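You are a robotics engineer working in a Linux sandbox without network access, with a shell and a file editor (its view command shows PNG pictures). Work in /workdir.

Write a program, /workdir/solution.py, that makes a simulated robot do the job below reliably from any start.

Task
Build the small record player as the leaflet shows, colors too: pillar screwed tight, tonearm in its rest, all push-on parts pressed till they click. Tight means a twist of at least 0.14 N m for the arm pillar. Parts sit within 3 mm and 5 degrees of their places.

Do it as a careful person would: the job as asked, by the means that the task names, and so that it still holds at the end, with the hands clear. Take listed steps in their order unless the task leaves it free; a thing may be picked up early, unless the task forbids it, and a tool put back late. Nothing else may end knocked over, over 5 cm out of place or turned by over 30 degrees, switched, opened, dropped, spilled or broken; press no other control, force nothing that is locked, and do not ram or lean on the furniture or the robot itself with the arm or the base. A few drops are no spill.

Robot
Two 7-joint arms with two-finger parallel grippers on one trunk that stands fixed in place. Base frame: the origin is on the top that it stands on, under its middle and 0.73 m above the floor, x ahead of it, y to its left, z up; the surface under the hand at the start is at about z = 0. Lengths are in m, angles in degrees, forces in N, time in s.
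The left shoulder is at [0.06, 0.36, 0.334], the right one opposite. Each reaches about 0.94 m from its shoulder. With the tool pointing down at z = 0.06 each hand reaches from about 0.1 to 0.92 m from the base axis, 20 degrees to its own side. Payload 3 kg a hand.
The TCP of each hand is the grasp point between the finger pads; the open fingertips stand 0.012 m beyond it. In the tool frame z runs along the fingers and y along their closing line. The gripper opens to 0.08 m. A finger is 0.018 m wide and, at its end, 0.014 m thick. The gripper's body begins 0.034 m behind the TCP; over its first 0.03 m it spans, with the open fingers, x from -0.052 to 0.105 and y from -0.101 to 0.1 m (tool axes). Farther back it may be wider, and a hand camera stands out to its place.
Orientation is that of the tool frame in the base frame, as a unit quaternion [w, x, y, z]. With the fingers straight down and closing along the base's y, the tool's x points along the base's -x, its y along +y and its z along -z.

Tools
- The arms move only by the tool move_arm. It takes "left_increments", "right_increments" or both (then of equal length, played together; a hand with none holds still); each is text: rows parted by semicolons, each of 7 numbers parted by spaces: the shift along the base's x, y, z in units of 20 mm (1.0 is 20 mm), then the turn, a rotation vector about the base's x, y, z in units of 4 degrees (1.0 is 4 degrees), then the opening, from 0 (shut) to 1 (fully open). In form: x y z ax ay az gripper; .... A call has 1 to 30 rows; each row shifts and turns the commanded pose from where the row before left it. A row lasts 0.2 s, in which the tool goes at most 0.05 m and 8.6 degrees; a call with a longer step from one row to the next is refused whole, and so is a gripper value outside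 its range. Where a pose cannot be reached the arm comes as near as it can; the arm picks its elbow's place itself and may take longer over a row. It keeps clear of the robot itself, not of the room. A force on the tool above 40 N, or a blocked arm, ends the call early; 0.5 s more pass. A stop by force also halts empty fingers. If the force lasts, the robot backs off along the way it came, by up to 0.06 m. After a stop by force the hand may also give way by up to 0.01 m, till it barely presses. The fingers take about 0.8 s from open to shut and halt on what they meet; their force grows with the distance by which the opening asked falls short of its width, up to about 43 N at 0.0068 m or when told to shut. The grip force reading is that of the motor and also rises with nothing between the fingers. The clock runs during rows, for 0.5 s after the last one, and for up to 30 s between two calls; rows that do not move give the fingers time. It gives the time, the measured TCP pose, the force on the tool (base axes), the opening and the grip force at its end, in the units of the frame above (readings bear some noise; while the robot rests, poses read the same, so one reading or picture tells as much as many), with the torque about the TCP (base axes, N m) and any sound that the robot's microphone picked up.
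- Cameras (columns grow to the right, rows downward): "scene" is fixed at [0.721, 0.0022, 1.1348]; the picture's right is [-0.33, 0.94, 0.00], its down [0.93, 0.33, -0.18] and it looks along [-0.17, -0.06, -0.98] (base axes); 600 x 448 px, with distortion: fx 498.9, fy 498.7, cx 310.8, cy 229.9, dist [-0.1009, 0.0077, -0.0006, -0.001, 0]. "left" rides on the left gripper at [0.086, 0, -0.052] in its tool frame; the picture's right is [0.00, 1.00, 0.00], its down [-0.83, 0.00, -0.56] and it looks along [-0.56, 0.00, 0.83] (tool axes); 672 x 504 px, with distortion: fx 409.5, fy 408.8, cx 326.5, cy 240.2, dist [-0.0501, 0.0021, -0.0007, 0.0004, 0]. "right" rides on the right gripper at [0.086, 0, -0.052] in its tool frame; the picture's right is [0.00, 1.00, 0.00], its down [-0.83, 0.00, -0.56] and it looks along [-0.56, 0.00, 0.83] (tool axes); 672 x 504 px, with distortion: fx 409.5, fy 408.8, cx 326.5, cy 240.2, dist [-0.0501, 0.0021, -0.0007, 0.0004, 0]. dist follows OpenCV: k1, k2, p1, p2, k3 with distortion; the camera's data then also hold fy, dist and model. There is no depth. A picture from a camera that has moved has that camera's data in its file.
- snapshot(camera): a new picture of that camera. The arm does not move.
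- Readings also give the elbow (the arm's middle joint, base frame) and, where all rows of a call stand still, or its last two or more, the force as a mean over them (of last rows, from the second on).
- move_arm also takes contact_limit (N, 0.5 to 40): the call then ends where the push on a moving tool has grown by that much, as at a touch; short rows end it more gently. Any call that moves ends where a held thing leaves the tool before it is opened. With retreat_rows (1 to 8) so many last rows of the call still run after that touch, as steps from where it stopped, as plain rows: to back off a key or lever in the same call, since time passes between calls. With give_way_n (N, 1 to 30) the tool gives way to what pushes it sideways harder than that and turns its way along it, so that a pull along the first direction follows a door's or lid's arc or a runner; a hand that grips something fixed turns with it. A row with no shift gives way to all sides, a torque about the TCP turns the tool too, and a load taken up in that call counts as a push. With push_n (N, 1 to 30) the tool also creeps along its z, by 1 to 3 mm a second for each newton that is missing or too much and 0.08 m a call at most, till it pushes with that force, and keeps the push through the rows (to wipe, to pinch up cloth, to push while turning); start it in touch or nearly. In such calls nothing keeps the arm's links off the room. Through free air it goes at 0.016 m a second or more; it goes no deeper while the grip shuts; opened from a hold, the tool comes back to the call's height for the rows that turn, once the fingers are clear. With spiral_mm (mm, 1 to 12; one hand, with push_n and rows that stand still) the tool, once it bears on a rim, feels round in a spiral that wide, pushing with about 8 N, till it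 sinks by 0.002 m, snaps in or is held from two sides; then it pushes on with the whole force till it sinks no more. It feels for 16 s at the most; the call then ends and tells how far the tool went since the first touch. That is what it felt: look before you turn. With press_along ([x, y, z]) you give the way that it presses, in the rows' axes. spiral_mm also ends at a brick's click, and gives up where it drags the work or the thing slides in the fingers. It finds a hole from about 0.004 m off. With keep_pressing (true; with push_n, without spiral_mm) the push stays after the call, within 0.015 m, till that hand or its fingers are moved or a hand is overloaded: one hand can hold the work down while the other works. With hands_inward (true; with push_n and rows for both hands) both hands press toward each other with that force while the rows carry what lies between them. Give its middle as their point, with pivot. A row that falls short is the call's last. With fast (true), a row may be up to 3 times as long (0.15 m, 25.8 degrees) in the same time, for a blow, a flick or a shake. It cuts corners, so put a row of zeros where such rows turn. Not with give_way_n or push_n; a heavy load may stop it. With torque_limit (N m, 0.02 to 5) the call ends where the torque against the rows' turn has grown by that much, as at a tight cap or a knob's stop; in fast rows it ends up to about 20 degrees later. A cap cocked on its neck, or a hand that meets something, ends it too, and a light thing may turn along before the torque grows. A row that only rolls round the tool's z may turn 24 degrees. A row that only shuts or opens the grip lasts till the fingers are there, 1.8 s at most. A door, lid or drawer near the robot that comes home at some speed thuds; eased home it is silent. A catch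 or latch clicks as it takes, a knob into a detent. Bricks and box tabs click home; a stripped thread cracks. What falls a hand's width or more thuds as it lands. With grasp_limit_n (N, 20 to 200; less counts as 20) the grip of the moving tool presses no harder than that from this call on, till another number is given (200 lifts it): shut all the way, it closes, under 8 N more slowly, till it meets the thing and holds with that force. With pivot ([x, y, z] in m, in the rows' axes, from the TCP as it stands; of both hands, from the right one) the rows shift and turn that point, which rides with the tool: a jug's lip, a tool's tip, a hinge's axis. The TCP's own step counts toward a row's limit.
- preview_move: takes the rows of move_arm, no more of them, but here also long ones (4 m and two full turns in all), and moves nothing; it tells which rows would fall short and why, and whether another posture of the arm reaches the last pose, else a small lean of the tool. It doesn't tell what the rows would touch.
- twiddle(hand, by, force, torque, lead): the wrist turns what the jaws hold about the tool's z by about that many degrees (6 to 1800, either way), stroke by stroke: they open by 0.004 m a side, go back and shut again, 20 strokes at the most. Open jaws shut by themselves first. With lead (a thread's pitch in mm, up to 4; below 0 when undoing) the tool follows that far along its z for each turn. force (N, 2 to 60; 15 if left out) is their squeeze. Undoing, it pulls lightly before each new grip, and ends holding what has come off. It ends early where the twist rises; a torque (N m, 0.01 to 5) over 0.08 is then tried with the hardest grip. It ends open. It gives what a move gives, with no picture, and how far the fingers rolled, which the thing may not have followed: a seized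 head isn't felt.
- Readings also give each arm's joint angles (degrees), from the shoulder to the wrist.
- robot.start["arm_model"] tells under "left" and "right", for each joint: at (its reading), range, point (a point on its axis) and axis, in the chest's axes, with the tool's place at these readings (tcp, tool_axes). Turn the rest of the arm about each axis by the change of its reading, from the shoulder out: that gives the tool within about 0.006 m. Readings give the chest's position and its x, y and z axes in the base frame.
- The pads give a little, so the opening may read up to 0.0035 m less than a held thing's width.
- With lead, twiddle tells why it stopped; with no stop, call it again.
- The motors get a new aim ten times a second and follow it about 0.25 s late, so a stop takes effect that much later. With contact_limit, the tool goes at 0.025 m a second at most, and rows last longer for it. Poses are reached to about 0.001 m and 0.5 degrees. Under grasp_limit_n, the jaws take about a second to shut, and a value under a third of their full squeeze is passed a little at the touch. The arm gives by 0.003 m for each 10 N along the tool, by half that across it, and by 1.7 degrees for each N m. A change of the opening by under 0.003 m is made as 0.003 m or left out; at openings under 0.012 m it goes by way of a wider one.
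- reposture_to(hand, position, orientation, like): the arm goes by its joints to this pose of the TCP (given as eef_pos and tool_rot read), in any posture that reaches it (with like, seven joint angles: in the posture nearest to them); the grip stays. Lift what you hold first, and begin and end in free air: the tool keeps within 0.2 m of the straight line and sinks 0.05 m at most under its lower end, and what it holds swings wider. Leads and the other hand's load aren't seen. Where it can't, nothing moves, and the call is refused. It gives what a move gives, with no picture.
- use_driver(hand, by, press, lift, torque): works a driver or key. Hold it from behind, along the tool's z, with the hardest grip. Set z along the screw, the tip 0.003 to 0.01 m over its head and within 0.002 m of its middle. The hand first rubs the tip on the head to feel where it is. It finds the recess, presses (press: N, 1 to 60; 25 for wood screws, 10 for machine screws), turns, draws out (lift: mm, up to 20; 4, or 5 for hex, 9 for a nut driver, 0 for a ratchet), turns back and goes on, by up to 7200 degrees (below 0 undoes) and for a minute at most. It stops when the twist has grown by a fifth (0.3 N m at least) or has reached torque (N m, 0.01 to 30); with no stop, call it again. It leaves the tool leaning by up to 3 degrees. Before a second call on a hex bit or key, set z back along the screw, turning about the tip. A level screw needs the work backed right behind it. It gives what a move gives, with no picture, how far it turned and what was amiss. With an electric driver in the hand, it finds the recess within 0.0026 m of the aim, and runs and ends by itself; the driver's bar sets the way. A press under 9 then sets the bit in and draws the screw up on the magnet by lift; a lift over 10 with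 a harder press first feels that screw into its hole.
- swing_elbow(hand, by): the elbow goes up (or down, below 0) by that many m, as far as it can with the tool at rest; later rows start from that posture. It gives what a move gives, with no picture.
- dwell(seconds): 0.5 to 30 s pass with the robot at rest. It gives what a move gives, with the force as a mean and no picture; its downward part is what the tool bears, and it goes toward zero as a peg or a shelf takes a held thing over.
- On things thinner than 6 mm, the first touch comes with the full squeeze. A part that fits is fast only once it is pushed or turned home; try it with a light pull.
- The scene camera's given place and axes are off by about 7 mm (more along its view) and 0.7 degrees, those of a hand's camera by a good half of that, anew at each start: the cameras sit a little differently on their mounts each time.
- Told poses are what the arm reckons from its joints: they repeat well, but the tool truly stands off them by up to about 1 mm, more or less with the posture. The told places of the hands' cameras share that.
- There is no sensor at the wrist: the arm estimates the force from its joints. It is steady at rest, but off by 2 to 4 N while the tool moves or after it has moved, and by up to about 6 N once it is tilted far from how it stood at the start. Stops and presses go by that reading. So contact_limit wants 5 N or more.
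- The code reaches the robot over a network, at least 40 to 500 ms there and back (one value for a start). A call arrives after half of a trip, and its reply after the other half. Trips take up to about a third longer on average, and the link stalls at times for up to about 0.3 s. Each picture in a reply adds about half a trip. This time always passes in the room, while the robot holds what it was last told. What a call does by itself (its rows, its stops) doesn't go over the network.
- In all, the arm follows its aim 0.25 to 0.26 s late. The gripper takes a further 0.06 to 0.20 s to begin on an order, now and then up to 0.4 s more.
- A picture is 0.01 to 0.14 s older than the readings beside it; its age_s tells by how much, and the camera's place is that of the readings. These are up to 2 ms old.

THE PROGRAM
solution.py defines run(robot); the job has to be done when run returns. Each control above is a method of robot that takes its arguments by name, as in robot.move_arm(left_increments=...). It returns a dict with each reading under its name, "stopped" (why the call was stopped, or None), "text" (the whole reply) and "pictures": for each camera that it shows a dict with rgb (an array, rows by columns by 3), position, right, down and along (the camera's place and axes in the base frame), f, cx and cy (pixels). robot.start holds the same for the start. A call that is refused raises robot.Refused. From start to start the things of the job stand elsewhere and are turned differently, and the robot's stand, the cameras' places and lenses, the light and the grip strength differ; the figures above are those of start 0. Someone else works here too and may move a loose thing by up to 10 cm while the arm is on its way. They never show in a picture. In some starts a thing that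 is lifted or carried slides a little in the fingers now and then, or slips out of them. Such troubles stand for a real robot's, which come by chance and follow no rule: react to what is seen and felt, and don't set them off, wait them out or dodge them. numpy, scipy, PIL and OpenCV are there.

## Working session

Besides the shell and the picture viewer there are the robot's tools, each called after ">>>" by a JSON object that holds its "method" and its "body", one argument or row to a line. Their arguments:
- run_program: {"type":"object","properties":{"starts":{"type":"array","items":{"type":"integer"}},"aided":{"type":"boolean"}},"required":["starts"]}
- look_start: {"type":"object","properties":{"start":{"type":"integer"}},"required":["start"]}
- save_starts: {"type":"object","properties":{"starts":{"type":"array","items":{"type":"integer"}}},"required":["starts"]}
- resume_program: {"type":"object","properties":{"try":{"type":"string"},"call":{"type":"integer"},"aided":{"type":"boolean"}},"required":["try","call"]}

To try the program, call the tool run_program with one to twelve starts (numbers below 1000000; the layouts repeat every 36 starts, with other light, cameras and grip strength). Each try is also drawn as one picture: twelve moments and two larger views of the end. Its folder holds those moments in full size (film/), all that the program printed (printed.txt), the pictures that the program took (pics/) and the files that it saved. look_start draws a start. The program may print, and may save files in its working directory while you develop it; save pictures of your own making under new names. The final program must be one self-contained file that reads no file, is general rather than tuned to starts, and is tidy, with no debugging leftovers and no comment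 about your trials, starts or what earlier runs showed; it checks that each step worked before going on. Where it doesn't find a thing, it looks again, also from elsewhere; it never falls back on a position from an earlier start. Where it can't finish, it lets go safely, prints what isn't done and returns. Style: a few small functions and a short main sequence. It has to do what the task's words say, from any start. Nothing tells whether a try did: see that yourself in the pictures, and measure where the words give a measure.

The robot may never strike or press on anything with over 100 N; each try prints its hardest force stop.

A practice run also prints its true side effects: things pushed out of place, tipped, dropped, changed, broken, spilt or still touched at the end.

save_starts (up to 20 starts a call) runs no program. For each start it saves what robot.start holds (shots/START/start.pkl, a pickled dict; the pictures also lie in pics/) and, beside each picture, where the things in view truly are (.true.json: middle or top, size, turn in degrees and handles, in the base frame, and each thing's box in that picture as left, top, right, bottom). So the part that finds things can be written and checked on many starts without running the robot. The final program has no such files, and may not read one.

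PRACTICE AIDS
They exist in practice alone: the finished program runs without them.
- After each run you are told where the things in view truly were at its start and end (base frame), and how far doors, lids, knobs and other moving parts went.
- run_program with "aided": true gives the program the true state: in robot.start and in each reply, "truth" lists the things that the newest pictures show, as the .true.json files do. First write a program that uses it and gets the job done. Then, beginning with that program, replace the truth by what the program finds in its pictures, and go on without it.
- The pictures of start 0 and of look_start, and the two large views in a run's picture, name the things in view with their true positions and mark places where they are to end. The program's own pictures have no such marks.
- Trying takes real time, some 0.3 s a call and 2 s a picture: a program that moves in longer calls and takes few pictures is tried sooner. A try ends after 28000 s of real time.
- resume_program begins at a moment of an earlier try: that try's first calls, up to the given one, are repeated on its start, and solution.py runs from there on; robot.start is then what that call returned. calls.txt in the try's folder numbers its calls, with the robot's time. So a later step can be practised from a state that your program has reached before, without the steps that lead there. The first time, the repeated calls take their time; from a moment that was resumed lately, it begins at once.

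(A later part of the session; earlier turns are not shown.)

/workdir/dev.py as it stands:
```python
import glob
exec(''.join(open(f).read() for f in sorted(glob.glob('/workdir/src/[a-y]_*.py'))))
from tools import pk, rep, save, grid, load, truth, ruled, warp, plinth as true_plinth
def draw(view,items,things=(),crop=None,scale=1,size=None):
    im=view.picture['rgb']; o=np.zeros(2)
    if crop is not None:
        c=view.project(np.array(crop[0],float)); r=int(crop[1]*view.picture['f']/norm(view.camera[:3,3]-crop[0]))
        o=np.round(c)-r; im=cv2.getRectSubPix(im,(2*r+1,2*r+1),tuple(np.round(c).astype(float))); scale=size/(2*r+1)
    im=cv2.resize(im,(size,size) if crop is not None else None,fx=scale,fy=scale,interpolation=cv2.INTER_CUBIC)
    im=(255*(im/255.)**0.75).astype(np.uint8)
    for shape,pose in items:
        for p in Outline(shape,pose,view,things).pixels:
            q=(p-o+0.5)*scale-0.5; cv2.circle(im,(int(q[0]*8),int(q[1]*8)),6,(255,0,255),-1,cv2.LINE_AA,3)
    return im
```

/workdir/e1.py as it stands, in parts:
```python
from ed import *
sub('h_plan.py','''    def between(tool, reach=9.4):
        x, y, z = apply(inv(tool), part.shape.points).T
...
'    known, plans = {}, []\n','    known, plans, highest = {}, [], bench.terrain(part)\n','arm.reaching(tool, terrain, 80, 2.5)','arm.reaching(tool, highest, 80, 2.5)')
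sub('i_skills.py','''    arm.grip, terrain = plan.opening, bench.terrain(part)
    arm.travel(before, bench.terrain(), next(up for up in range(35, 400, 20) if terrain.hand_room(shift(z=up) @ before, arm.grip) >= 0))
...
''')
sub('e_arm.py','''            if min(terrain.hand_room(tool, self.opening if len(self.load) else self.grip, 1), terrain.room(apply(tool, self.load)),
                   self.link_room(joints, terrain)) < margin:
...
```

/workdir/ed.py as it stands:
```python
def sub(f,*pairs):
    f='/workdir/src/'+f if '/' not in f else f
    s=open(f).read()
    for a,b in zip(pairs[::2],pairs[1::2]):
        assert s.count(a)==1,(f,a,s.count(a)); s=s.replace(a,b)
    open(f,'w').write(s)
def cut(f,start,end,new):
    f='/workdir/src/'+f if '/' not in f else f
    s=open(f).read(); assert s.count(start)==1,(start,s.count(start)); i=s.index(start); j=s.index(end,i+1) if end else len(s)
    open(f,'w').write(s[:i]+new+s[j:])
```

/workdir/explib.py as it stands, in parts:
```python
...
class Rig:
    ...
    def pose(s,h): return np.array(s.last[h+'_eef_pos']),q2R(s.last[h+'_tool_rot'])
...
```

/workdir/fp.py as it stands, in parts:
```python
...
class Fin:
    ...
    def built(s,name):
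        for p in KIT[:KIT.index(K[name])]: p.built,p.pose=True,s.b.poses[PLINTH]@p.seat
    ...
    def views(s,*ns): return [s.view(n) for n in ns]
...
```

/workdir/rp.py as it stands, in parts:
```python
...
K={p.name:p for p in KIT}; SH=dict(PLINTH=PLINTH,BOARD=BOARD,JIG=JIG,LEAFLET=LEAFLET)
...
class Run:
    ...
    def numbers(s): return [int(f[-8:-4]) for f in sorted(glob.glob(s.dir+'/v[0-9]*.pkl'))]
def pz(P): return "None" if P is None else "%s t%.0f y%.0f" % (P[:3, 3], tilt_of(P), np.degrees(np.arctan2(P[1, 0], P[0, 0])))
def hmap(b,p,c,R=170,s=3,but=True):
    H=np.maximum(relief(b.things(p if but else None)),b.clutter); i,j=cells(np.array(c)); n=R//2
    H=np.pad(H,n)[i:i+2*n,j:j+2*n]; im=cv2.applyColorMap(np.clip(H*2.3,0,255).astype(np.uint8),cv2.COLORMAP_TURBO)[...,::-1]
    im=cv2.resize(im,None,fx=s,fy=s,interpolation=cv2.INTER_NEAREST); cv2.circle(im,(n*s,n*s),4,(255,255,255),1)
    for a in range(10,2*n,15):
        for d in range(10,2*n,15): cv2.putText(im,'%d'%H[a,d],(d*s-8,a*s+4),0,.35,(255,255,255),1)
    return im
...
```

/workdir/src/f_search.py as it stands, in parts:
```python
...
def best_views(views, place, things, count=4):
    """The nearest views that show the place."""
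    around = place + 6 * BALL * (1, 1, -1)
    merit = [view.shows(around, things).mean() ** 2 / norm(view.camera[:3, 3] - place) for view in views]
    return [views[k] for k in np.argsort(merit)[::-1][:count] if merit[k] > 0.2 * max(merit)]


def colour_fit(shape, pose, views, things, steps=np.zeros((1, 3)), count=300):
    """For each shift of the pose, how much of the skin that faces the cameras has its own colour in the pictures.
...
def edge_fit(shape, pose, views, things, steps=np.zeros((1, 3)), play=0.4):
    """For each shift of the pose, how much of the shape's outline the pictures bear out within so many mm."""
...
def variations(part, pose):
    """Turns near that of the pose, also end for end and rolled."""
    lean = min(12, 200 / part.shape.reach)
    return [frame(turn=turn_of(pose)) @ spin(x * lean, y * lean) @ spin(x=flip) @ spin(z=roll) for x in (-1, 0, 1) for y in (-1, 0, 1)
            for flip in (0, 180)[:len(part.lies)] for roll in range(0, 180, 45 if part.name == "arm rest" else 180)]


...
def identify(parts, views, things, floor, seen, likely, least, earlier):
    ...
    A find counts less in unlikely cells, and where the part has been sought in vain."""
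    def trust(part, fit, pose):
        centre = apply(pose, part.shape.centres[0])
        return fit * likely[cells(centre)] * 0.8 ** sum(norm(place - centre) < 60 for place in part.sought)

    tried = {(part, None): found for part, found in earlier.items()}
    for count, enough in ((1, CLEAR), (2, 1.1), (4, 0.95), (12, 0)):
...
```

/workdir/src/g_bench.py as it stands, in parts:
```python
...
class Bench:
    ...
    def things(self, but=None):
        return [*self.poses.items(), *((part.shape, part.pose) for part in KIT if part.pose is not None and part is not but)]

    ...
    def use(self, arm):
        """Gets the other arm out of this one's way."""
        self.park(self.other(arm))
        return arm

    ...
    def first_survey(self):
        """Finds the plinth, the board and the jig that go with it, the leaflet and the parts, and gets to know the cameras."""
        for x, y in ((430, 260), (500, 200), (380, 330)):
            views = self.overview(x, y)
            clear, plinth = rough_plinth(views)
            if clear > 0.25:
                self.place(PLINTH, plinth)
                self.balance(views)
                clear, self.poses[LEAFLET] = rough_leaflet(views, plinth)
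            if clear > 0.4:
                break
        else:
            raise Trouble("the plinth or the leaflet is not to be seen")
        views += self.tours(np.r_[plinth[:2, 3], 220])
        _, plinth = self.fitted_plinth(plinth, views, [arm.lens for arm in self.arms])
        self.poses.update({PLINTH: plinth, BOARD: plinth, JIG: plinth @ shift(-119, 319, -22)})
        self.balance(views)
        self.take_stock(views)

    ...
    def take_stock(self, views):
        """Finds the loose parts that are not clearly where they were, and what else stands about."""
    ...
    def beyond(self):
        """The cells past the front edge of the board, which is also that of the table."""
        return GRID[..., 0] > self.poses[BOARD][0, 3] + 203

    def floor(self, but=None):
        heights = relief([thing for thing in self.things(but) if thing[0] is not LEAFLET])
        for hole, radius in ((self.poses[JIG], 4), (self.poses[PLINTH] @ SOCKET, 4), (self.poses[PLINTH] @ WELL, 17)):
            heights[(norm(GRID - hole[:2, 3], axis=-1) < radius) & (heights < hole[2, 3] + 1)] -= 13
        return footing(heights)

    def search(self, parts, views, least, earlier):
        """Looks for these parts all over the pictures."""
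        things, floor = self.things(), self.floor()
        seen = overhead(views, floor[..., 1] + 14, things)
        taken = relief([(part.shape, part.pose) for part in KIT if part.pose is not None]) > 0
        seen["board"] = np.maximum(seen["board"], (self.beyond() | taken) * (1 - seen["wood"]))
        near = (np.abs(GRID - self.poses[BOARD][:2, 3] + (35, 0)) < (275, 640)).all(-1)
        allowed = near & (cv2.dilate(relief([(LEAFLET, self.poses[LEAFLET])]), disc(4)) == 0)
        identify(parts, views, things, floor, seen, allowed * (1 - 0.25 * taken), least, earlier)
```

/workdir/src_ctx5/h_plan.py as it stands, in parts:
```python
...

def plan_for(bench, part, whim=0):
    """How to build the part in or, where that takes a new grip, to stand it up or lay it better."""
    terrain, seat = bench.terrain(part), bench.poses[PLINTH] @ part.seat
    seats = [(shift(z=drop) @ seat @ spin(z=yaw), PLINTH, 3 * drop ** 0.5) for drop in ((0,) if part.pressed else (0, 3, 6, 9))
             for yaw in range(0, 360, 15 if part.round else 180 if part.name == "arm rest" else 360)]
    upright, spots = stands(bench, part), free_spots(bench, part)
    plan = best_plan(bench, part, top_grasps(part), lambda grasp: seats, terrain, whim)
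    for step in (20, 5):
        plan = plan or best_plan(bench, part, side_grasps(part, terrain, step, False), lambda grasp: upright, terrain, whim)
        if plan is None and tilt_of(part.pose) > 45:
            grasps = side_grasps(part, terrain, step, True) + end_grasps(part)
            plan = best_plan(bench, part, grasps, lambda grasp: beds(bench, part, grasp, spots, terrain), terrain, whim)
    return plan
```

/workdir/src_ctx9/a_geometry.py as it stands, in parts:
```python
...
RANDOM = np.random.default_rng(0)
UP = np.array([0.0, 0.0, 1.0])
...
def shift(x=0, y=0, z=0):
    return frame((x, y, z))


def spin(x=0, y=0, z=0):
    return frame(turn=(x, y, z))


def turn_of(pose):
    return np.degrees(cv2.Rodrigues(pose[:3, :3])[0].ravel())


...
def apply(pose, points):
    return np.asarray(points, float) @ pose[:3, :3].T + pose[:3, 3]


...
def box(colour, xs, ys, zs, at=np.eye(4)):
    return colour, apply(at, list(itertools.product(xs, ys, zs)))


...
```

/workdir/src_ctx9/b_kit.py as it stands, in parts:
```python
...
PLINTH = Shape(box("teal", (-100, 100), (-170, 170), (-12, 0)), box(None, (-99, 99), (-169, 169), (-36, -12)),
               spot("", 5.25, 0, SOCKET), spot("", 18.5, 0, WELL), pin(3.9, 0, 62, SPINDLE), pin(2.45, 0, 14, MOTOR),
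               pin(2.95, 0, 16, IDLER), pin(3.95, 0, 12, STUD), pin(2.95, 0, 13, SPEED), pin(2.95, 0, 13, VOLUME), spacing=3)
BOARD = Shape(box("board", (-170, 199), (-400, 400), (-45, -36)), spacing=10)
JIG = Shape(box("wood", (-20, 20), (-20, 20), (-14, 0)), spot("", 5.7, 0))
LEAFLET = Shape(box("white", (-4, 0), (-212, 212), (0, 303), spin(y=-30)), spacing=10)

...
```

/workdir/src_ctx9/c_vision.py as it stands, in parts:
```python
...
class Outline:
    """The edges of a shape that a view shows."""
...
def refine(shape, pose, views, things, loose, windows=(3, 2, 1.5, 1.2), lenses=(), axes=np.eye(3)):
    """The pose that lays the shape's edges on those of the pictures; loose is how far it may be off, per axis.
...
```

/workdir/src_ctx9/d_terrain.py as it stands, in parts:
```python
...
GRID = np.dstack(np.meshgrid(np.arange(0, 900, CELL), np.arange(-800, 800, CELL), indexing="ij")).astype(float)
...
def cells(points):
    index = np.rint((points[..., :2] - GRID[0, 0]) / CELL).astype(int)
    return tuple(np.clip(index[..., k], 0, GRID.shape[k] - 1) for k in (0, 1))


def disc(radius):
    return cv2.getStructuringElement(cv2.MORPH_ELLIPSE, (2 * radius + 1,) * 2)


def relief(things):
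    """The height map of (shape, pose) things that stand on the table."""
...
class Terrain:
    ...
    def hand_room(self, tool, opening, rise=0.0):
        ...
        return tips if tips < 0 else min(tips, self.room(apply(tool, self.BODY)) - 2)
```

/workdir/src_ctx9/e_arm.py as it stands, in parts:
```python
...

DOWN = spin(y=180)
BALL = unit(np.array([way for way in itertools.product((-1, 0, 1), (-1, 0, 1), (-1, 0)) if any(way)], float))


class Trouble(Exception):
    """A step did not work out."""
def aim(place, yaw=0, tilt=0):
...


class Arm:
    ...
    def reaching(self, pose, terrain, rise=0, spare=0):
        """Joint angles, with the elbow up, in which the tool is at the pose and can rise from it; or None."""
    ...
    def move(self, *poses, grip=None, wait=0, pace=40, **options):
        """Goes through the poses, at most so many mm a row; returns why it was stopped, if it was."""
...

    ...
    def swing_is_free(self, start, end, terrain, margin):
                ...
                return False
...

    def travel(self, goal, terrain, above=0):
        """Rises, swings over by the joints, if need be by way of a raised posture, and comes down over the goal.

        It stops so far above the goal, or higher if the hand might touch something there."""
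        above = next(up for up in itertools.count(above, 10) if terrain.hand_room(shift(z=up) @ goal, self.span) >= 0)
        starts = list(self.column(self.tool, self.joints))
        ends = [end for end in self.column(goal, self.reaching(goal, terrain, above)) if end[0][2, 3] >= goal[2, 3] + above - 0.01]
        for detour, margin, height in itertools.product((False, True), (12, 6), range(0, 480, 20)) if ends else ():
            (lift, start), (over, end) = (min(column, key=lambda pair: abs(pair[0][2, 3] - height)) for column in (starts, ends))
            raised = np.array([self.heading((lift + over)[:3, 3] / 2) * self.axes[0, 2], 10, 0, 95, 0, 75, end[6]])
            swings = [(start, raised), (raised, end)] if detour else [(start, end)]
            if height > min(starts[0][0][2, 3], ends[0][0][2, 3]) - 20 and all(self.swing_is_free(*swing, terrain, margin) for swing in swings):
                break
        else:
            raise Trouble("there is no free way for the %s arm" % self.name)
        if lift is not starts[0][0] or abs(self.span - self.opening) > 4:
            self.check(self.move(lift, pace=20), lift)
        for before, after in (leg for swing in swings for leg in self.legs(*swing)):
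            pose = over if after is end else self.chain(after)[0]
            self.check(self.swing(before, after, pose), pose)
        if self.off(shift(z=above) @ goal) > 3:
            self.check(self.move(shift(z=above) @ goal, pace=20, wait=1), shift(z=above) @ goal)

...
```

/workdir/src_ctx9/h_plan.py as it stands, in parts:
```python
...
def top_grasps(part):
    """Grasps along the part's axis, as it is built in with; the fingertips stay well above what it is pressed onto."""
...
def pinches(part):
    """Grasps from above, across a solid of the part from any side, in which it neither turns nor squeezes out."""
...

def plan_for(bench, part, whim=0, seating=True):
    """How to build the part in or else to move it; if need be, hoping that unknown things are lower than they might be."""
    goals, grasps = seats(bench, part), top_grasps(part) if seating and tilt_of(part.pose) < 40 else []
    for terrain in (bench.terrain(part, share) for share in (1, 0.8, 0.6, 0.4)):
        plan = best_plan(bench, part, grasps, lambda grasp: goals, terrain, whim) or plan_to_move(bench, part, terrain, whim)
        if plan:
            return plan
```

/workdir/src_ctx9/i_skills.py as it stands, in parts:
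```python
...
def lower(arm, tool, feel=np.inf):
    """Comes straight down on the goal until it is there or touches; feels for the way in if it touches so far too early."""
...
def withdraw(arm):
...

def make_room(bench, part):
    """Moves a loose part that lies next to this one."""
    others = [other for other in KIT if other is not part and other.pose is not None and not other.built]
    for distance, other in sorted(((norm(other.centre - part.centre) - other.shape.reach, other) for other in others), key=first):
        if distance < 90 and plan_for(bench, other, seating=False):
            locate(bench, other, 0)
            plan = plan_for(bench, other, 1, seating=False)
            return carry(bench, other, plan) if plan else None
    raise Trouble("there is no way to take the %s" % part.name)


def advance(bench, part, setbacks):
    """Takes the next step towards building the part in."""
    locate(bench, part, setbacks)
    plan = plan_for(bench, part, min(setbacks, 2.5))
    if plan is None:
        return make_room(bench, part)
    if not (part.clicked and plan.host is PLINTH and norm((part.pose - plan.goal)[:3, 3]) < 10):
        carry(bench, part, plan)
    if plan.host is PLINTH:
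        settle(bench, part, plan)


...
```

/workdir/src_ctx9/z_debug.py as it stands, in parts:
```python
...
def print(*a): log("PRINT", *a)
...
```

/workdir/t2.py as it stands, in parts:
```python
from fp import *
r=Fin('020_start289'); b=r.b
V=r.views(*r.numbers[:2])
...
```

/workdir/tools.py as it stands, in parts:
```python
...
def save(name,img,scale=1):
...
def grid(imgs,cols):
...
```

View /workdir/tmp/a.png

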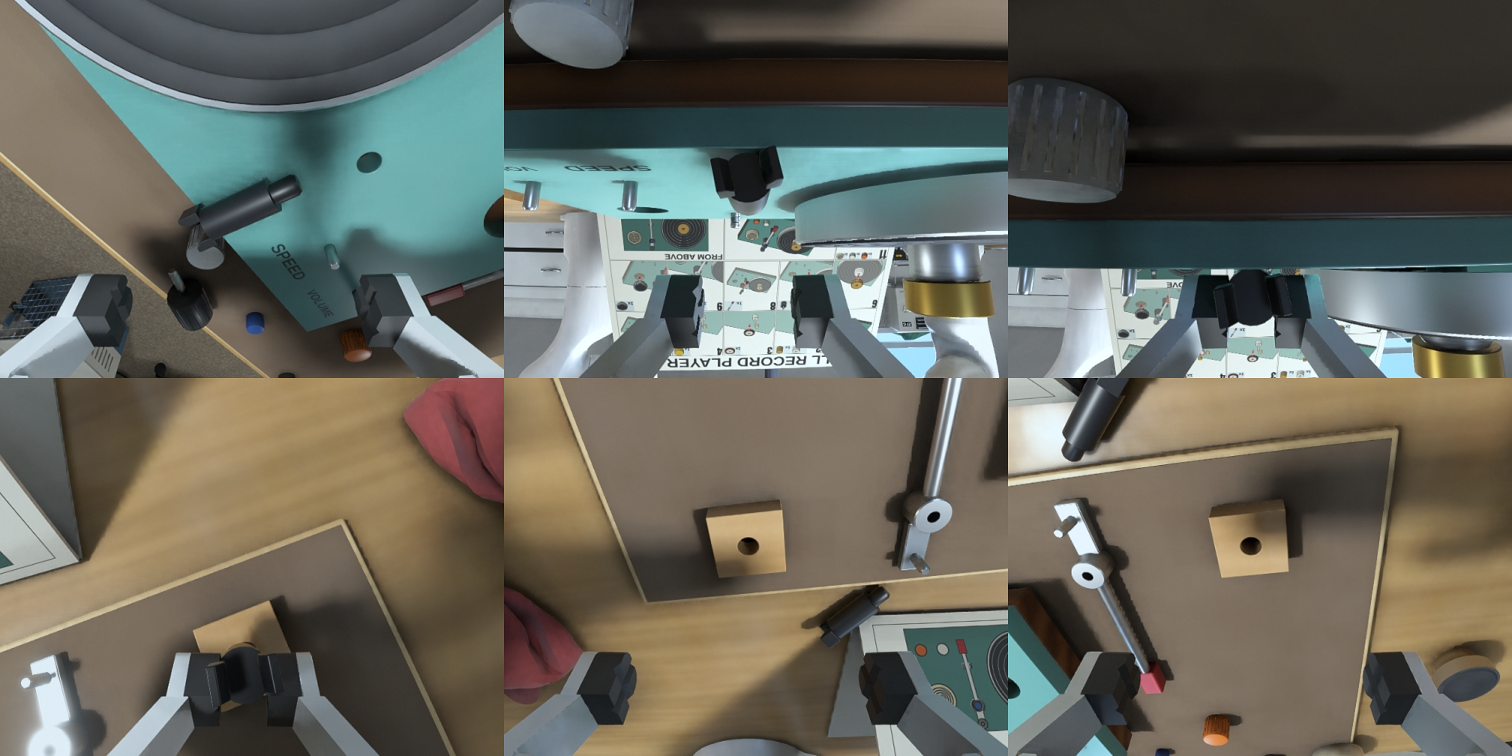

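```bash
cd /workdir; export OMP_NUM_THREADS=1 OPENBLAS_NUM_THREADS=1; cat > t1.py <<'E'
from fp import *
import dev
r=Fin('020_start295'); b=r.b; p=K['arm rest']; r.built('arm rest'); p.pose=None
c=np.array([321,253,9.]); L=b.poses[LEAFLET]; print(apply(inv(L),c))
ex=dev.examine
def spy(part,place,*a,**k):
    out=ex(part,place,*a,**k); print('  ',place,'%.2f'%out[0],pz(out[1])); return out
for lo,hi in ((404,410),(414,451),(464,502),(573,610)):
    V=r.views(*[n for n in r.numbers if lo<=n<=hi]); print(lo); spy(p,c,V,b.things(),b.floor())
    if lo==414:
        L2=refine(LEAFLET,L,V,b.things()[:1],(8,8,.01,.01,2,2),(10,6,3,2)); print(pz(L2),turn_of(L2),edge_fit(LEAFLET,L2,V,[]))
        B=best_views(V,c,[]); ims=[draw(v,[(LEAFLET,L)],crop=(c,80),size=370) for v in B]+[draw(v,[(LEAFLET,L2)],crop=(c,80),size=370) for v in B]
        save('a.png',grid(ims,len(B)))
for lo,hi in ((506,513),(615,621),(724,730),(828,835),(932,938)):
    V=r.views(*[n for n in r.numbers if lo<=n<=hi]); f,P=spy(p,np.r_[V[0].tool[:2,3],80],V,b.things(),b.floor()); print(edge_fit(p.shape,P,V,b.things()),colour_fit(p.shape,P,V,b.things()))
E
rm -f tmp/*.png; time python3 t1.py
```

```text
[ -1.38 214.03   9.  ]
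404
   [321. 253.   9.] 0.92 [339.57 231.85   6.59] t86 y-139
414
   [321. 253.   9.] 0.87 [339.93 232.17   7.15] t85 y-132
[298.03  39.73   3.74] t3 y-5 [ 0.11 -2.67 -4.85] [0.83]
464
   [321. 253.   9.] 0.79 [339.46 231.54   8.27] t87 y-140
573
   [321. 253.   9.] 0.86 [340.3  232.66   7.27] t85 y-131
   [ 507.72 -152.97   80.  ] 0.70 [ 471.35 -134.02   80.02] t91 y87
[0.17] [0.88]
   [488.98 -19.64  80.  ] 0.74 [516.59  -5.44  79.09] t90 y128
[0.15] [0.99]
   [554.39 -48.78  80.  ] 0.70 [546.5  -28.08  79.69] t90 y178
[0.13] [0.94]
   [ 561.01 -109.05   80.  ] 0.72 [ 577.13 -101.07   79.17] t90 y-90
[0.16] [0.95]
   [556.09 -33.69  80.  ] 0.75 [540.5  -11.39  79.2 ] t89 y-114
[0.17] [0.99]
real	0m30.874s
user	0m29.749s
sys	0m0.315s
```

View /workdir/tmp/a.png

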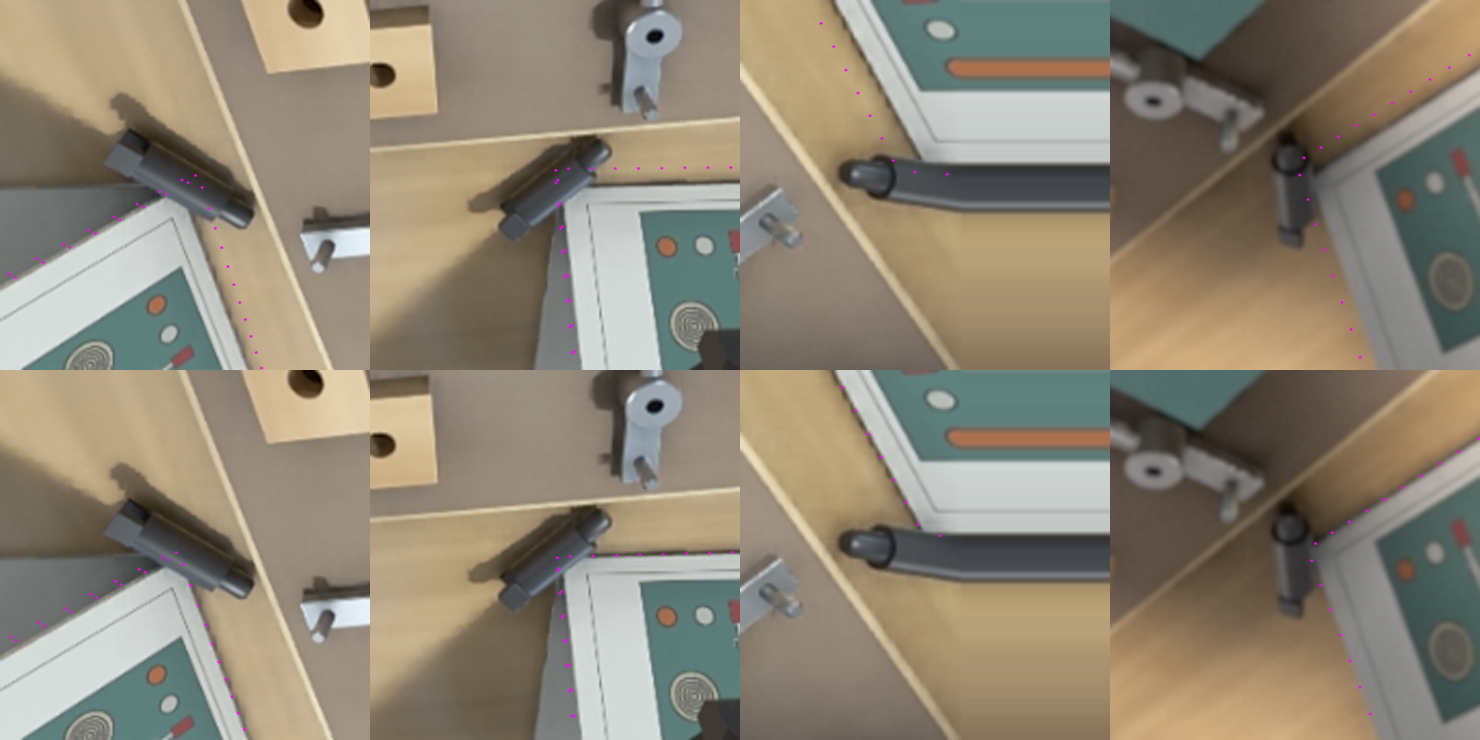

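```bash
cd /workdir; export OMP_NUM_THREADS=1 OPENBLAS_NUM_THREADS=1; rm -f tmp/fin_020_start289.pkl; cat > t1.py <<'E'
from fp import *
import dev
for name in ('020_start295','020_start289','020_start288','020_start299','020_start301','020_start297'):
    r=Fin(name); b=r.b; L=b.poses[LEAFLET]; V=r.views(*r.numbers[:18]); th=[(PLINTH,b.poses[PLINTH])]
    L2=refine(LEAFLET,L,V,th,(8,8,.01,.01,2,2),(10,6,3,2,2,1.5)); L3=refine(LEAFLET,L,V,th,(8,8,4,.01,4,2),(10,6,3,2,2,1.5))
    print(name,pz(L),'|',L2[:3,3],turn_of(L2),edge_fit(LEAFLET,L2,V,[]),'|',L3[:3,3],turn_of(L3),edge_fit(LEAFLET,L3,V,[]),flush=True)
    if name.endswith('295'): save('a.png',grid([draw(v,[(LEAFLET,L3)]) for v in V if Outline(LEAFLET,L3,v,[]).weight.sum()>300][:6],3),.75)
E
rm -f tmp/*.png; time python3 t1.py
```

```text
020_start295 [300.  40.   0.] t0 y-6 | [298.6   39.63   4.85] [ 0.14 -3.42 -4.91] [0.84] | [298.6   39.03   5.27] [-0.06  0.92 -4.63] [0.9]
020_start289 [292. -46.   0.] t0 y-2 | [290.69 -42.98   3.9 ] [ 0.03 -2.77 -0.33] [0.84] | [290.78 -43.32   4.52] [-0.02  0.86 -0.27] [0.91]
020_start288 [266. -62.   0.] t0 y0 | [265.95 -61.73   4.07] [ 0.   -2.89  0.24] [0.85] | [266.09 -62.08   4.75] [-0.01  1.06  0.27] [0.9]
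020_start299 [294.  16.   0.] t0 y-10 | [292.24  13.47   4.65] [ 0.28 -3.31 -9.86] [0.87] | [293.61  13.26   6.88] [-0.05  0.67 -9.36] [0.9]
020_start301 [306. -12.   0.] t0 y-2 | [304.57 -12.16   4.82] [ 0.07 -3.39 -2.78] [0.82] | [305.09 -12.77   6.14] [-0.02  0.81 -2.64] [0.87]
020_start297 [284. -22.   0.] t0 y6 | [286.32 -22.77   7.03] [-0.24 -4.87  5.55] [0.79] | [286.11 -23.32   7.1 ] [-0.    0.19  5.22] [0.85]
real	3m38.265s
user	3m32.164s
sys	0m0.414s
```

View /workdir/tmp/a.png

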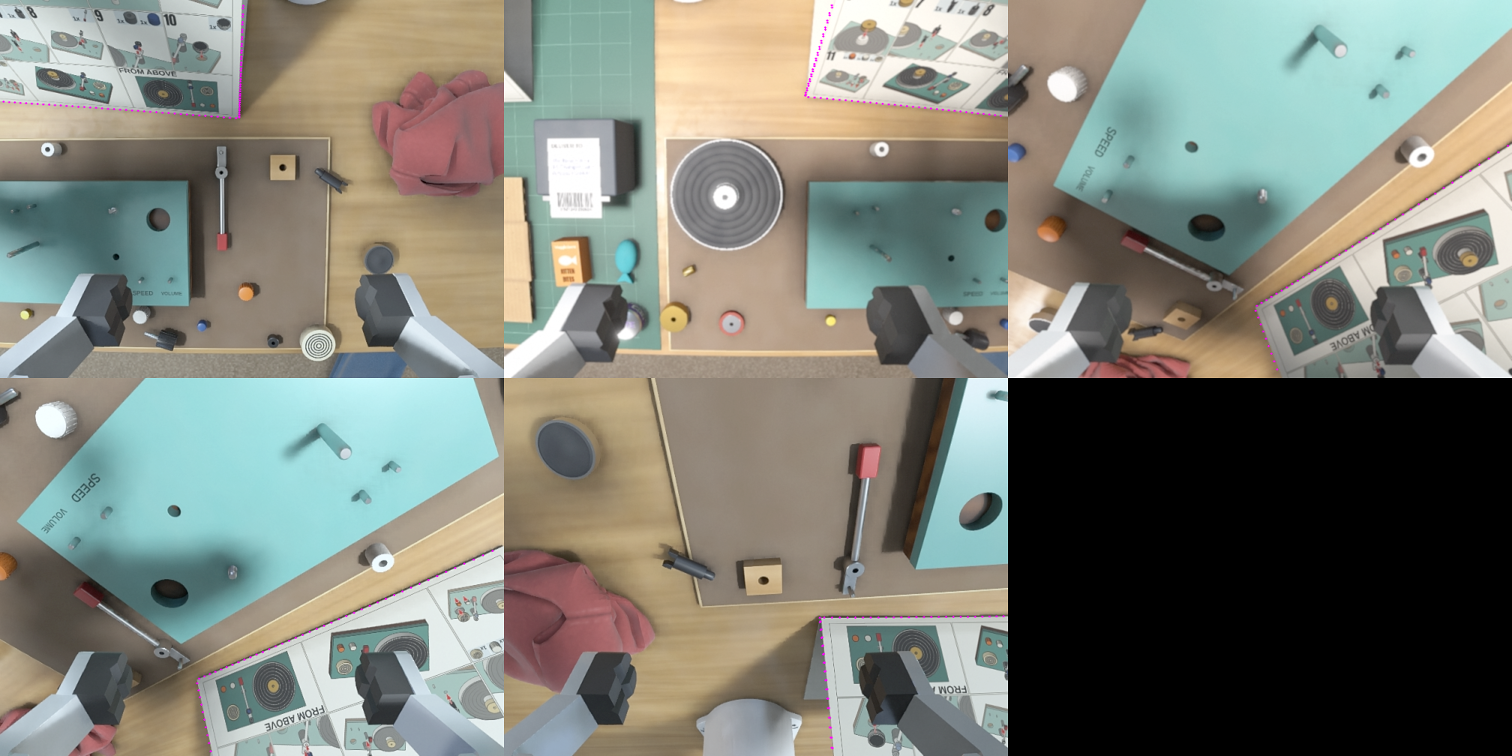

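```bash
cd /workdir; export OMP_NUM_THREADS=1 OPENBLAS_NUM_THREADS=1; python3 - <<'E'
from ed import *
sub('b_kit.py','box("white", (-4, 0), (-212, 212), (0, 303), spin(y=-30))','box("white", (-4, 0), (-210.5, 210.5), (0, 298), shift(z=5) @ spin(y=-29.2))')
sub('g_bench.py','''        self.poses.update({PLINTH: plinth, BOARD: plinth, JIG: plinth @ shift(-119, 319, -22)})
''','''        leaflet = refine(LEAFLET, self.poses[LEAFLET], views, [(PLINTH, plinth)], (8, 8, 0.01, 0.01, 0.01, 2), (10, 6, 3, 2))
        self.poses = {PLINTH: plinth, LEAFLET: leaflet, BOARD: plinth, JIG: plinth @ shift(-119, 319, -22)}
''','''        allowed = near & (cv2.dilate(relief([(LEAFLET, self.poses[LEAFLET])]), disc(4)) == 0)
''','''        allowed = near & (cv2.erode(relief([(LEAFLET, self.poses[LEAFLET])]), disc(2)) == 0)
''')
sub('f_search.py','''    def trust(part, fit, pose):
        centre = apply(pose, part.shape.centres[0])
        return fit * likely[cells(centre)] * 0.8 ** sum(norm(place - centre) < 60 for place in part.sought)
''','''    def trust(part, fit, pose):
        centre = apply(pose, part.shape.centres[0])
        fit *= likely[cells(centre)]
        return (fit > least) * fit * 0.8 ** sum(norm(place - centre) < 60 for place in part.sought)
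''')
sub('e_arm.py','''        for detour, margin, height in itertools.product((False, True), (12, 6), range(0, 480, 20)) if ends else ():''','''        for detour, margin, height in itertools.product(range(4), (12, 6), range(0, 480, 20)) if ends else ():''',
'''            swings = [(start, raised), (raised, end)] if detour else [(start, end)]
            if height > min(starts[0][0][2, 3], ends[0][0][2, 3]) - 20 and all(self.swing_is_free(*swing, terrain, margin) for swing in swings):
''','''            swings = list(itertools.pairwise([start, *([], [raised], [start + HOIST, raised], [start + HOIST, end + HOIST])[detour], end]))
            if height > min(starts[0][0][2, 3], ends[0][0][2, 3]) - 20 and all(
                    self.swing_is_free(*swing, terrain, margin) for swing in swings[detour > 1:]):
''','''DOWN = spin(y=180)
''','''DOWN = spin(y=180)
HOIST = np.array([0, -25, 0, 0, 0, 0, 0])
''','''"""Rises, swings over by the joints, if need be by way of a raised posture, and comes down over the goal.''','''"""Rises, swings over by the joints, if need be hoisted at the shoulder or by way of a raised posture, and comes down over the goal.''')
E
python3 --version; cp tmp/fin_020_start295.pkl tmp/old295.pkl; rm tmp/fin_020_start295.pkl; cat > t1.py <<'E'
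from fp import *
import dev
r=Fin('020_start295'); b=r.b; p=K['arm rest']; r.built('arm rest'); p.pose=None; print(pz(b.poses[LEAFLET]))
for lo,hi in ((404,410),(414,451),(464,502),(573,610),(683,719)):
    V=r.views(*[n for n in r.numbers if lo<=n<=hi]); p.pose=None
    if lo==404: b.search([p],V,0.95,{})
    else: b.take_stock(V)
    print(lo,'%.2f'%p.fit,pz(p.pose),flush=True)
    if p.pose is not None:
        t=time.time(); pl=plan_for(b,p); print('   plan',pl and (pl.arm.name,pz(p.pose@pl.grasp.tool),pl.grasp.width,pz(pl.goal)),'%.0fs'%(time.time()-t))
        save('a.png',hmap(b,p,p.centre,120,6))
E
rm -f tmp/*.png; time python3 t1.py
```

```text
Python 3.13.15
[298.47  39.22   0.  ] t0 y-5
404 0.96 [339.58 231.86   6.58] t86 y-139
   plan None 13s
414 0.89 [339.34 231.74   7.1 ] t86 y-141
   plan None 13s
464 0.82 [339.36 231.73   7.58] t87 y-142
   plan None 13s
573 0.83 [339.84 232.35   7.18] t85 y-132
   plan None 13s
683 0.88 [339.52 231.95   7.46] t87 y-141
   plan None 13s
real	4m39.070s
user	4m32.472s
sys	0m0.336s
```

```bash
cd /workdir; cat src/z_debug.py; cat mk; grep -l "make_room" runs/*/log.txt; grep -h -i "no way to take" runs/*/printed.txt runs/*/log.txt | sort | uniq -c; grep -c "plan None" runs/*/log.txt | grep -v ":0"; cat t_moved.py; cat x_urge.py
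```

```text
# ================================================================ dev only
import resource, pickle, time, traceback, functools
np.set_printoptions(suppress=True, precision=1, linewidth=200)
LOG = open("log.txt", "w"); T0 = time.time(); STATE = dict(pic=0, call=0, truth=[], bench=None)
_print = print
def log(*a): _print(*a, file=LOG, flush=True)
def print(*a): log("PRINT", *a)
def pz(P): return "None" if P is None else "%s t%.0f y%.0f" % (P[:3, 3], tilt_of(P), np.degrees(np.arctan2(P[1, 0], P[0, 0])))
def dz(P): return "%s%s" % (P[:3, 3], turn_of(P))
ALIAS = {'platter': 'player platter', 'tonearm': 'kit tonearm', 'speaker': 'speaker unit', 'grille': 'speaker grille', 'orange knob': 'ribbed knob', 'white knob': 'ribbed knob'}
def vs_truth(part, pose):
    if pose is None: return ""
    c = apply(pose, part.shape.middle); L = [t for t in STATE["truth"] if t["name"] == ALIAS.get(part.name, part.name)]
    if not L: return ""
    t = min(L, key=lambda t: norm(np.array(t["centre"]) * 1000 - c))
    return "TRUE d%s t%s y%s" % (np.array(t["centre"]) * 1000 - c, t["tilt"], t["yaw"])
class Spy:
    def __init__(self, robot): self.robot, self.start, self.Refused = robot, robot.start, robot.Refused
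    def __getattr__(self, name):
        def call(**kw):
            STATE["call"] += 1
            try: r = getattr(self.robot, name)(**kw)
            except Exception as e:
                log("   REFUSED", name, np.array(kw.get("position", 0)) * 1000, str(e)[:200]); raise
            if r.get("truth"): STATE["truth"] = r["truth"]["things"] if isinstance(r["truth"], dict) else r["truth"]
            if name == "snapshot":
                STATE["pic"] += 1; return r
            hand = kw.get("hand") or ("left" if "left_increments" in kw else "right")
            if name == "reposture_to" and np.abs(np.array(r[hand + "_joint angles"]) - kw["like"]).max() > 20:
                log("   #%d POSTURE asked %s got %s" % (STATE["call"], np.array(kw["like"]), np.array(r[hand + "_joint angles"])))
            skip = ("time_s", "chest", "left_", "right_", "left joints", "right joints", "stops so far")
            extra = " / ".join(l[:230] for l in r["text"].split("\n") if l and not l.startswith(skip))
            opts = {k: v for k, v in kw.items() if k not in ("hand", "position", "orientation", "like") and not k.endswith("increments")}
            if opts or extra or r["stopped"] or r[hand + "_finger_force"] > 30 and not STATE.get("held"):
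                log("   #%d %s %s %s p%s w%.1f F%s Tz%.2f %s" % (STATE["call"], hand[0], name[:4], opts or "", np.array(r[hand + "_eef_pos"]) * 1000, r[hand + "_gripper_width"] * 1000,
                    np.array(r[hand + "_wrist_force"]), r[hand + "_wrist_torque"][2], extra))
            STATE["held"] = r[hand + "_finger_force"] > 30
            return r
        return call
def snap(tag, **more):
    b = STATE["bench"]; names = {PLINTH: "PLINTH", BOARD: "BOARD", JIG: "JIG", LEAFLET: "LEAFLET"}
    pickle.dump(dict(more, poses={names[k]: v for k, v in b.poses.items()}, parts={p.name: (p.pose, p.built) for p in KIT}, clutter=b.clutter.astype(np.uint8),
                     lens={a.name: (a.lens.error, a.lens.cast) for a in b.arms}, pic=STATE["pic"], truth=STATE["truth"]), open("s%04d_%s.pkl" % (STATE["call"], tag), "wb"))
def watch(owner, name, show):
    get, put = (owner.__getitem__, owner.__setitem__) if isinstance(owner, dict) else (functools.partial(getattr, owner), functools.partial(setattr, owner))
    f = get(name)
    def g(*a, **k):
        t = time.process_time(); r = f(*a, **k); m = show(r, *a, **k)
        if m: log("%s %s (%.0fs)" % (name, m, time.process_time() - t))
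        return r
    put(name, g)
def _look(v, arm):
    v.number = STATE["call"]
    pickle.dump(dict(v.picture, rgb=cv2.imencode(".png", v.picture["rgb"])[1], opening=v.opening, hand=arm.name, truth=STATE["truth"]), open("v%04d.pkl" % STATE["call"], "wb"))
def _survey(r, b, *a):
    snap("survey"); return "#%d plinth %s missing %s weak %s" % (STATE["call"], pz(b.poses[PLINTH]), [p.name for p in KIT if p.pose is None],
                                                       ["%s %.2f" % (p.name, p.fit) for p in KIT if p.pose is not None and not p.built and p.fit < 0.9])
def _plan(p, b, part, *a, **k):
    snap("plan", part=part.name)
    if p is None: return "NONE"
    a, e, ter = part.pose @ p.grasp.tool, p.goal @ p.grasp.tool, b.terrain(part)
    return "%s %s lean %.0f>%.0f room %d,%d worth %.1f grasp %s goal %s" % (p.arm.name, "FINAL" if p.host is PLINTH else "step", 180 - tilt_of(a), 180 - tilt_of(e),
        ter.hand_room(a, p.grasp.width + 7), ter.hand_room(e, p.grasp.width + 7), p.grasp.worth, p.grasp.tool[:3, 3], pz(p.goal))
G = globals()
watch(Bench, "__init__", lambda r, b, *a: STATE.update(bench=b))
watch(Arm, "look", _look)
watch(Bench, "survey", _survey)
watch(Bench, "first_survey", _survey)
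watch(Bench, "fitted_plinth", lambda r, *a: "%.2f %s" % (r[0], pz(r[1])))
watch(Arm, "tour", lambda r, *a: str([v.number for v in r]))
watch(G, "locate", lambda r, b, p, *a: "fit %.2f %s %s" % (p.fit, pz(p.pose), vs_truth(p, p.pose)))
watch(G, "plan_for", _plan)
watch(G, "seen_in_hand", lambda r, p, h, v: "v%d change %s%s fit %.2f %s" % (v.number, (r - h)[:3, 3], turn_of(r @ inv(h)), merit(p, v.tool @ r, [v], ()), vs_truth(p, v.tool @ h)))
watch(G, "slide", lambda r, *a: "%.2f" % r)
watch(G, "seat_error", lambda r, b, p, *a: "fit %.2f %s %s" % (p.fit, dz(r), vs_truth(p, b.poses[PLINTH] @ p.seat)))
_refit, _build, _insert, _run, _merit = Bench.refit, build, insert, run, merit
def refit(b, shape, views, *a, **k):
    old = b.poses[shape]; _refit(b, shape, views, *a, **k); log("refit", len(views), dz(inv(old) @ b.poses[shape]))
Bench.refit = refit
NEEDS = {"idler cap": ["idler wheel"], "record weight": ["platter"], "tonearm": ["arm pillar", "arm rest"], "counterweight": ["tonearm"], "pivot cap": ["tonearm"], "grille": ["speaker"]}
def build(b, part):
    if any(p.name in NEEDS.get(part.name, ()) and not p.built for p in KIT): return False
    log("==== %s #%d wall %.0f" % (part.name, STATE["call"], time.time() - T0))
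    try: return _build(b, part)
    except Trouble as t: log("FAILED", t)
def insert(arm, part, tool, *a):
    log("insert to", tool[:3, 3]); r = _insert(arm, part, tool, *a); log("inserted: off", (arm.tool - tool)[:3, 3], "clicks", arm.clicks, part.clicked); return r
def run(robot):
    try: _run(Spy(robot))
    except Exception: log(traceback.format_exc()); _print("CRASH")
    log("END wall %.0f cpu %.0f calls %d rss %d" % (time.time() - T0, time.process_time(), STATE["call"], resource.getrusage(0).ru_maxrss / 1024))
    if not all(p.built for p in KIT): _print("not built:", [p.name for p in KIT if not p.built])
#!/bin/bash
cd /workdir
if [ "$1" = final ]; then cat src/[a-y]_*.py > solution.py; else cat src/[a-z]_*.py $1 > solution.py; fi
python -m pyflakes solution.py 2>/dev/null | head; python -c "import ast;ast.parse(open('solution.py').read())" && wc -l solution.py
      8 PRINT Trying again: there is no way to take the arm rest
      8 PRINT Trying again: there is no way to take the idler cap
      2 PRINT Trying again: there is no way to take the speaker
from t_plan import *
def one(s):
    rng=np.random.default_rng(s+int(os.environ.get('SEED',0))); b=bench_of(s); msg=''; n=0; T0=time.time()
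    for p in KIT:
        if p.pose is None: continue
        H=np.maximum(relief(b.things(p)),cv2.erode(b.clutter,disc(3))); P0=p.pose
        for k in range(3 if p.name in('tonearm','arm rest','arm pillar','platter','motor pulley') else 1):
            for _ in range(200):
                a=rng.uniform(0,6.28); r=rng.uniform(40,100); P=shift(r*np.cos(a),r*np.sin(a))@P0
                under=H[cv2.dilate(cover(p.shape,P).astype(np.uint8),disc(2))>0]; near=H[cv2.dilate(cover(p.shape,P).astype(np.uint8),disc(12))>0]
                if np.ptp(under)<1 and under.max()<12 and near.max()>under.max()+12 and P[0,3]<b.poses[BOARD][0,3]+190: break
            else: continue
            p.pose=shift(z=under.max()-apply(P,p.shape.corners)[:,2].min())@P; n+=1
            plan=plan_for(b,p)
            if plan is None:
                rel=inv(b.poses[PLINTH])@p.pose
                msg+=' [%s t%.0f at %d,%d axis %d]'%(p.name,tilt_of(p.pose),rel[0,3],rel[1,3],np.degrees(np.arctan2(*rel[1::-1,2 if 45<tilt_of(rel)<135 else 0])))
                pickle.dump((s,p.name,p.pose),open('tmp/none_%d_%s_%d.pkl'%(s,p.name.split()[-1],k),'wb'))
        p.built=True; p.pose=b.poses[PLINTH]@p.seat
    print(s,n,'%.0fs'%(time.time()-T0),msg,flush=True)
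if __name__=='__main__':
    from multiprocessing import Pool
    with Pool(2) as p: p.map(one,[int(a) for a in sys.argv[1:]] or STARTS,1)
_press = press
def press(arm, tool, needs_click):
    if not (len(arm.load) and needs_click): _press(arm, tool, needs_click)
```

```bash
cd /workdir; export OMP_NUM_THREADS=1 OPENBLAS_NUM_THREADS=1; python3 - <<'E'
from ed import *
cut('i_skills.py','def make_room','def advance','''def drag(bench, part):
    """Draws a part that the fingers cannot get round into the open, with their tips on its top."""
    arm, tool, way = plan_to_drag(bench, part)
    arm.grip = 0
    bench.use(arm).travel(tool, bench.terrain(), 20)
    lower(arm, shift(z=-4) @ tool)
    arm.move(shift(z=-1.5) @ arm.tool, shift(*way - 1.5 * UP) @ arm.tool, pace=4, wait=1, contact_limit=18)
    part.pose = shift(*(arm.tool - tool)[:2, 3]) @ part.pose
    withdraw(arm)


''')
sub('i_skills.py','return make_room(bench, part)','return drag(bench, part)','plan = plan_for(bench, part, min(setbacks, 2.5))','plan = plan_for(bench, part, min(setbacks, 2.5))')
sub('h_plan.py','def plan_for(bench, part, whim=0, seating=True):','def plan_for(bench, part, whim=0):','top_grasps(part) if seating and tilt_of','top_grasps(part) if tilt_of')
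open('src/h_plan.py','a').write('''

def plan_to_drag(bench, part):
    """The arm, the tool's pose on top of the part, and the shift that takes the part most into the open."""
    terrain, points, shares = bench.terrain(part), apply(part.pose, part.shape.corners), np.linspace(0, 1, 5)[:, None]
    heights = terrain.levels[..., 0] + np.float32(200) * bench.beyond()
    crowding = cv2.GaussianBlur(heights, (0, 0), 15)
    top = relief([(part.shape, part.pose)])[norm(GRID - part.centre[:2], axis=-1) < 10].max()
    tools = [aim((*part.centre[:2], top + 12), yaw, lean) @ shift(aside) for lean in (0, -20, 20) for aside in (0, -4, 4) for yaw in range(0, 360, 20)]
    for way in sorted((50 * spin(z=angle)[:3, 0] for angle in RANDOM.uniform(0, 360, 40)), key=lambda way: crowding[cells(part.centre + way)]
                      + 300 * (heights[cells(points + (shares * way)[:, None])] > points[:, 2] + 3).mean())[:8]:
        rooms = [(min(terrain.hand_room(shift(*step) @ tool, 0) for step in shares * way), tool) for tool in tools]
        for (room, tool), arm in itertools.product(sorted(rooms, key=first, reverse=True), bench.arms[::1 if part.centre[1] > 0 else -1]):
            if room >= 0 and all(arm.reaching(end, terrain, 80, 2.5) is not None for end in (tool, shift(*way) @ tool)):
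                return arm, tool, way
    raise Trouble("there is no way to take the %s" % part.name)
''')
E
cat > t1.py <<'E'
from fp import *
r=Fin('020_start295'); b=r.b; p=K['arm rest']; r.built('arm rest'); p.pose=None
V=r.views(404,406,408,410); b.search([p],V,0.95,{}); P=p.pose
for k in range(3):
    p.pose=P; t=time.time(); arm,tool,way=plan_to_drag(b,p); print(arm.name,pz(tool),way,time.time()-t)
    for share in (0.5,1):
        p.pose=shift(*way*share)@P; pl=plan_for(b,p); print('   plan',pl and (pl.arm.name,pz(p.pose@pl.grasp.tool),pl.grasp.width,pz(pl.goal)))
E
time python3 t1.py
```

```text
right [324.08 254.94  27.38] t160 y20 [-15.48  47.54   0.  ] 0.3155052661895752
   plan None
   plan None
left [324.31 253.66  27.38] t160 y-0 [-5.37 49.71  0.  ] 0.306262731552124
   plan None
   plan None
left [324.31 253.66  27.38] t160 y-0 [-10.18  48.95   0.  ] 0.2978799343109131
   plan None
   plan None
real	1m30.073s
user	1m27.974s
sys	0m0.188s
```

```bash
cd /workdir; export OMP_NUM_THREADS=1 OPENBLAS_NUM_THREADS=1; cat > t1.py <<'E'
from fp import *
r=Fin('020_start295'); b=r.b; p=K['arm rest']; r.built('arm rest'); p.pose=None
V=r.views(404,406,408,410); b.search([p],V,0.95,{}); P=p.pose; pickle.dump(P,open('tmp/wedge.pkl','wb'))
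save('a.png',hmap(b,p,p.centre,200,4,False))
p.pose=shift(-10,49)@P; T=b.terrain(p)
G=list(pinches(p)); print(len(G))
for g in G[::max(1,len(G)//40)]: print('%.0f'%g.width,pz(p.pose@g.tool),T.hand_room(p.pose@g.tool,g.width+7),[a.reaching(p.pose@g.tool,T,80,2.5) is not None for a in b.arms])
E
rm -f tmp/*.png; time python3 t1.py
```

```text
168
16 [308.81 304.65  15.82] t160 y-49 -4 [False, False]
16 [314.99 297.57  12.4 ] t160 y-49 -2 [False, False]
16 [310.55 302.66  14.47] t180 y-49 -4 [False, False]
16 [306.11 307.74  12.4 ] t160 y-49 -2 [False, False]
16 [312.29 300.66  15.82] t160 y-49 -4 [False, False]
56 [307.68 298.34  16.97] t180 y41 -4 [False, False]
57 [309.57 300.66  14.11] t160 y41 -2 [False, False]
16 [309.2  304.2   14.11] t160 y131 -2 [False, False]
16 [313.84 298.89  14.47] t180 y131 -4 [False, False]
16 [307.26 306.43  14.47] t180 y131 -4 [False, False]
16 [311.9  301.11  14.11] t160 y131 -2 [False, False]
57 [313.13 303.73  15.82] t160 y-139 -2 [False, False]
56 [311.45 301.63  16.97] t180 y-139 -2 [False, False]
16 [325.   286.11  14.21] t160 y-49 -2 [False, True]
16 [323.45 287.88  12.86] t180 y-49 -2 [False, False]
16 [322.3  289.2   10.79] t160 y-49 -2 [False, False]
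57 [309.11 300.28  14.21] t160 y41 -2 [False, False]
57 [311.12 302.01  12.86] t180 y41 -2 [False, False]
57 [309.55 300.69  12.5 ] t160 y41 -2 [False, False]
16 [324.83 286.31  14.85] t160 y131 -2 [False, False]
16 [326.74 284.12  15.36] t180 y131 -2 [False, False]
16 [328.62 281.9   14.85] t160 y131 -2 [True, True]
57 [309.55 300.69  12.5 ] t160 y-139 -2 [False, False]
57 [314.88 305.3   12.86] t180 y-139 -2 [False, False]
57 [312.63 303.39  12.5 ] t160 y-139 -2 [False, False]
15 [301.36 313.33  23.3 ] t160 y-49 -4 [False, False]
16 [293.94 321.69  10.14] t160 y-49 -2 [False, False]
16 [300.12 314.61   6.72] t160 y-49 -2 [False, False]
16 [298.96 315.93   8.8 ] t180 y-49 -2 [False, False]
16 [297.42 317.7   10.14] t160 y-49 -2 [False, False]
57 [312.14 302.97   8.43] t160 y41 -2 [False, False]
57 [306.82 298.33   8.8 ] t180 y41 -2 [False, False]
57 [314.36 304.91   8.8 ] t180 y41 -2 [False, False]
57 [309.04 300.27   8.43] t160 y41 -2 [False, False]
16 [297.42 317.7   10.14] t160 y131 -2 [False, False]
16 [298.96 315.93   8.8 ] t180 y131 -2 [False, False]
16 [300.12 314.61   6.72] t160 y131 -2 [False, False]
16 [293.94 321.69  10.14] t160 y131 -2 [False, False]
57 [309.04 300.27   8.43] t160 y-139 -2 [False, False]
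57 [314.36 304.91   8.8 ] t180 y-139 -2 [False, False]
57 [306.82 298.33   8.8 ] t180 y-139 -2 [False, False]
57 [312.14 302.97   8.43] t160 y-139 -2 [False, False]
real	0m8.082s
user	0m7.765s
sys	0m0.181s
```

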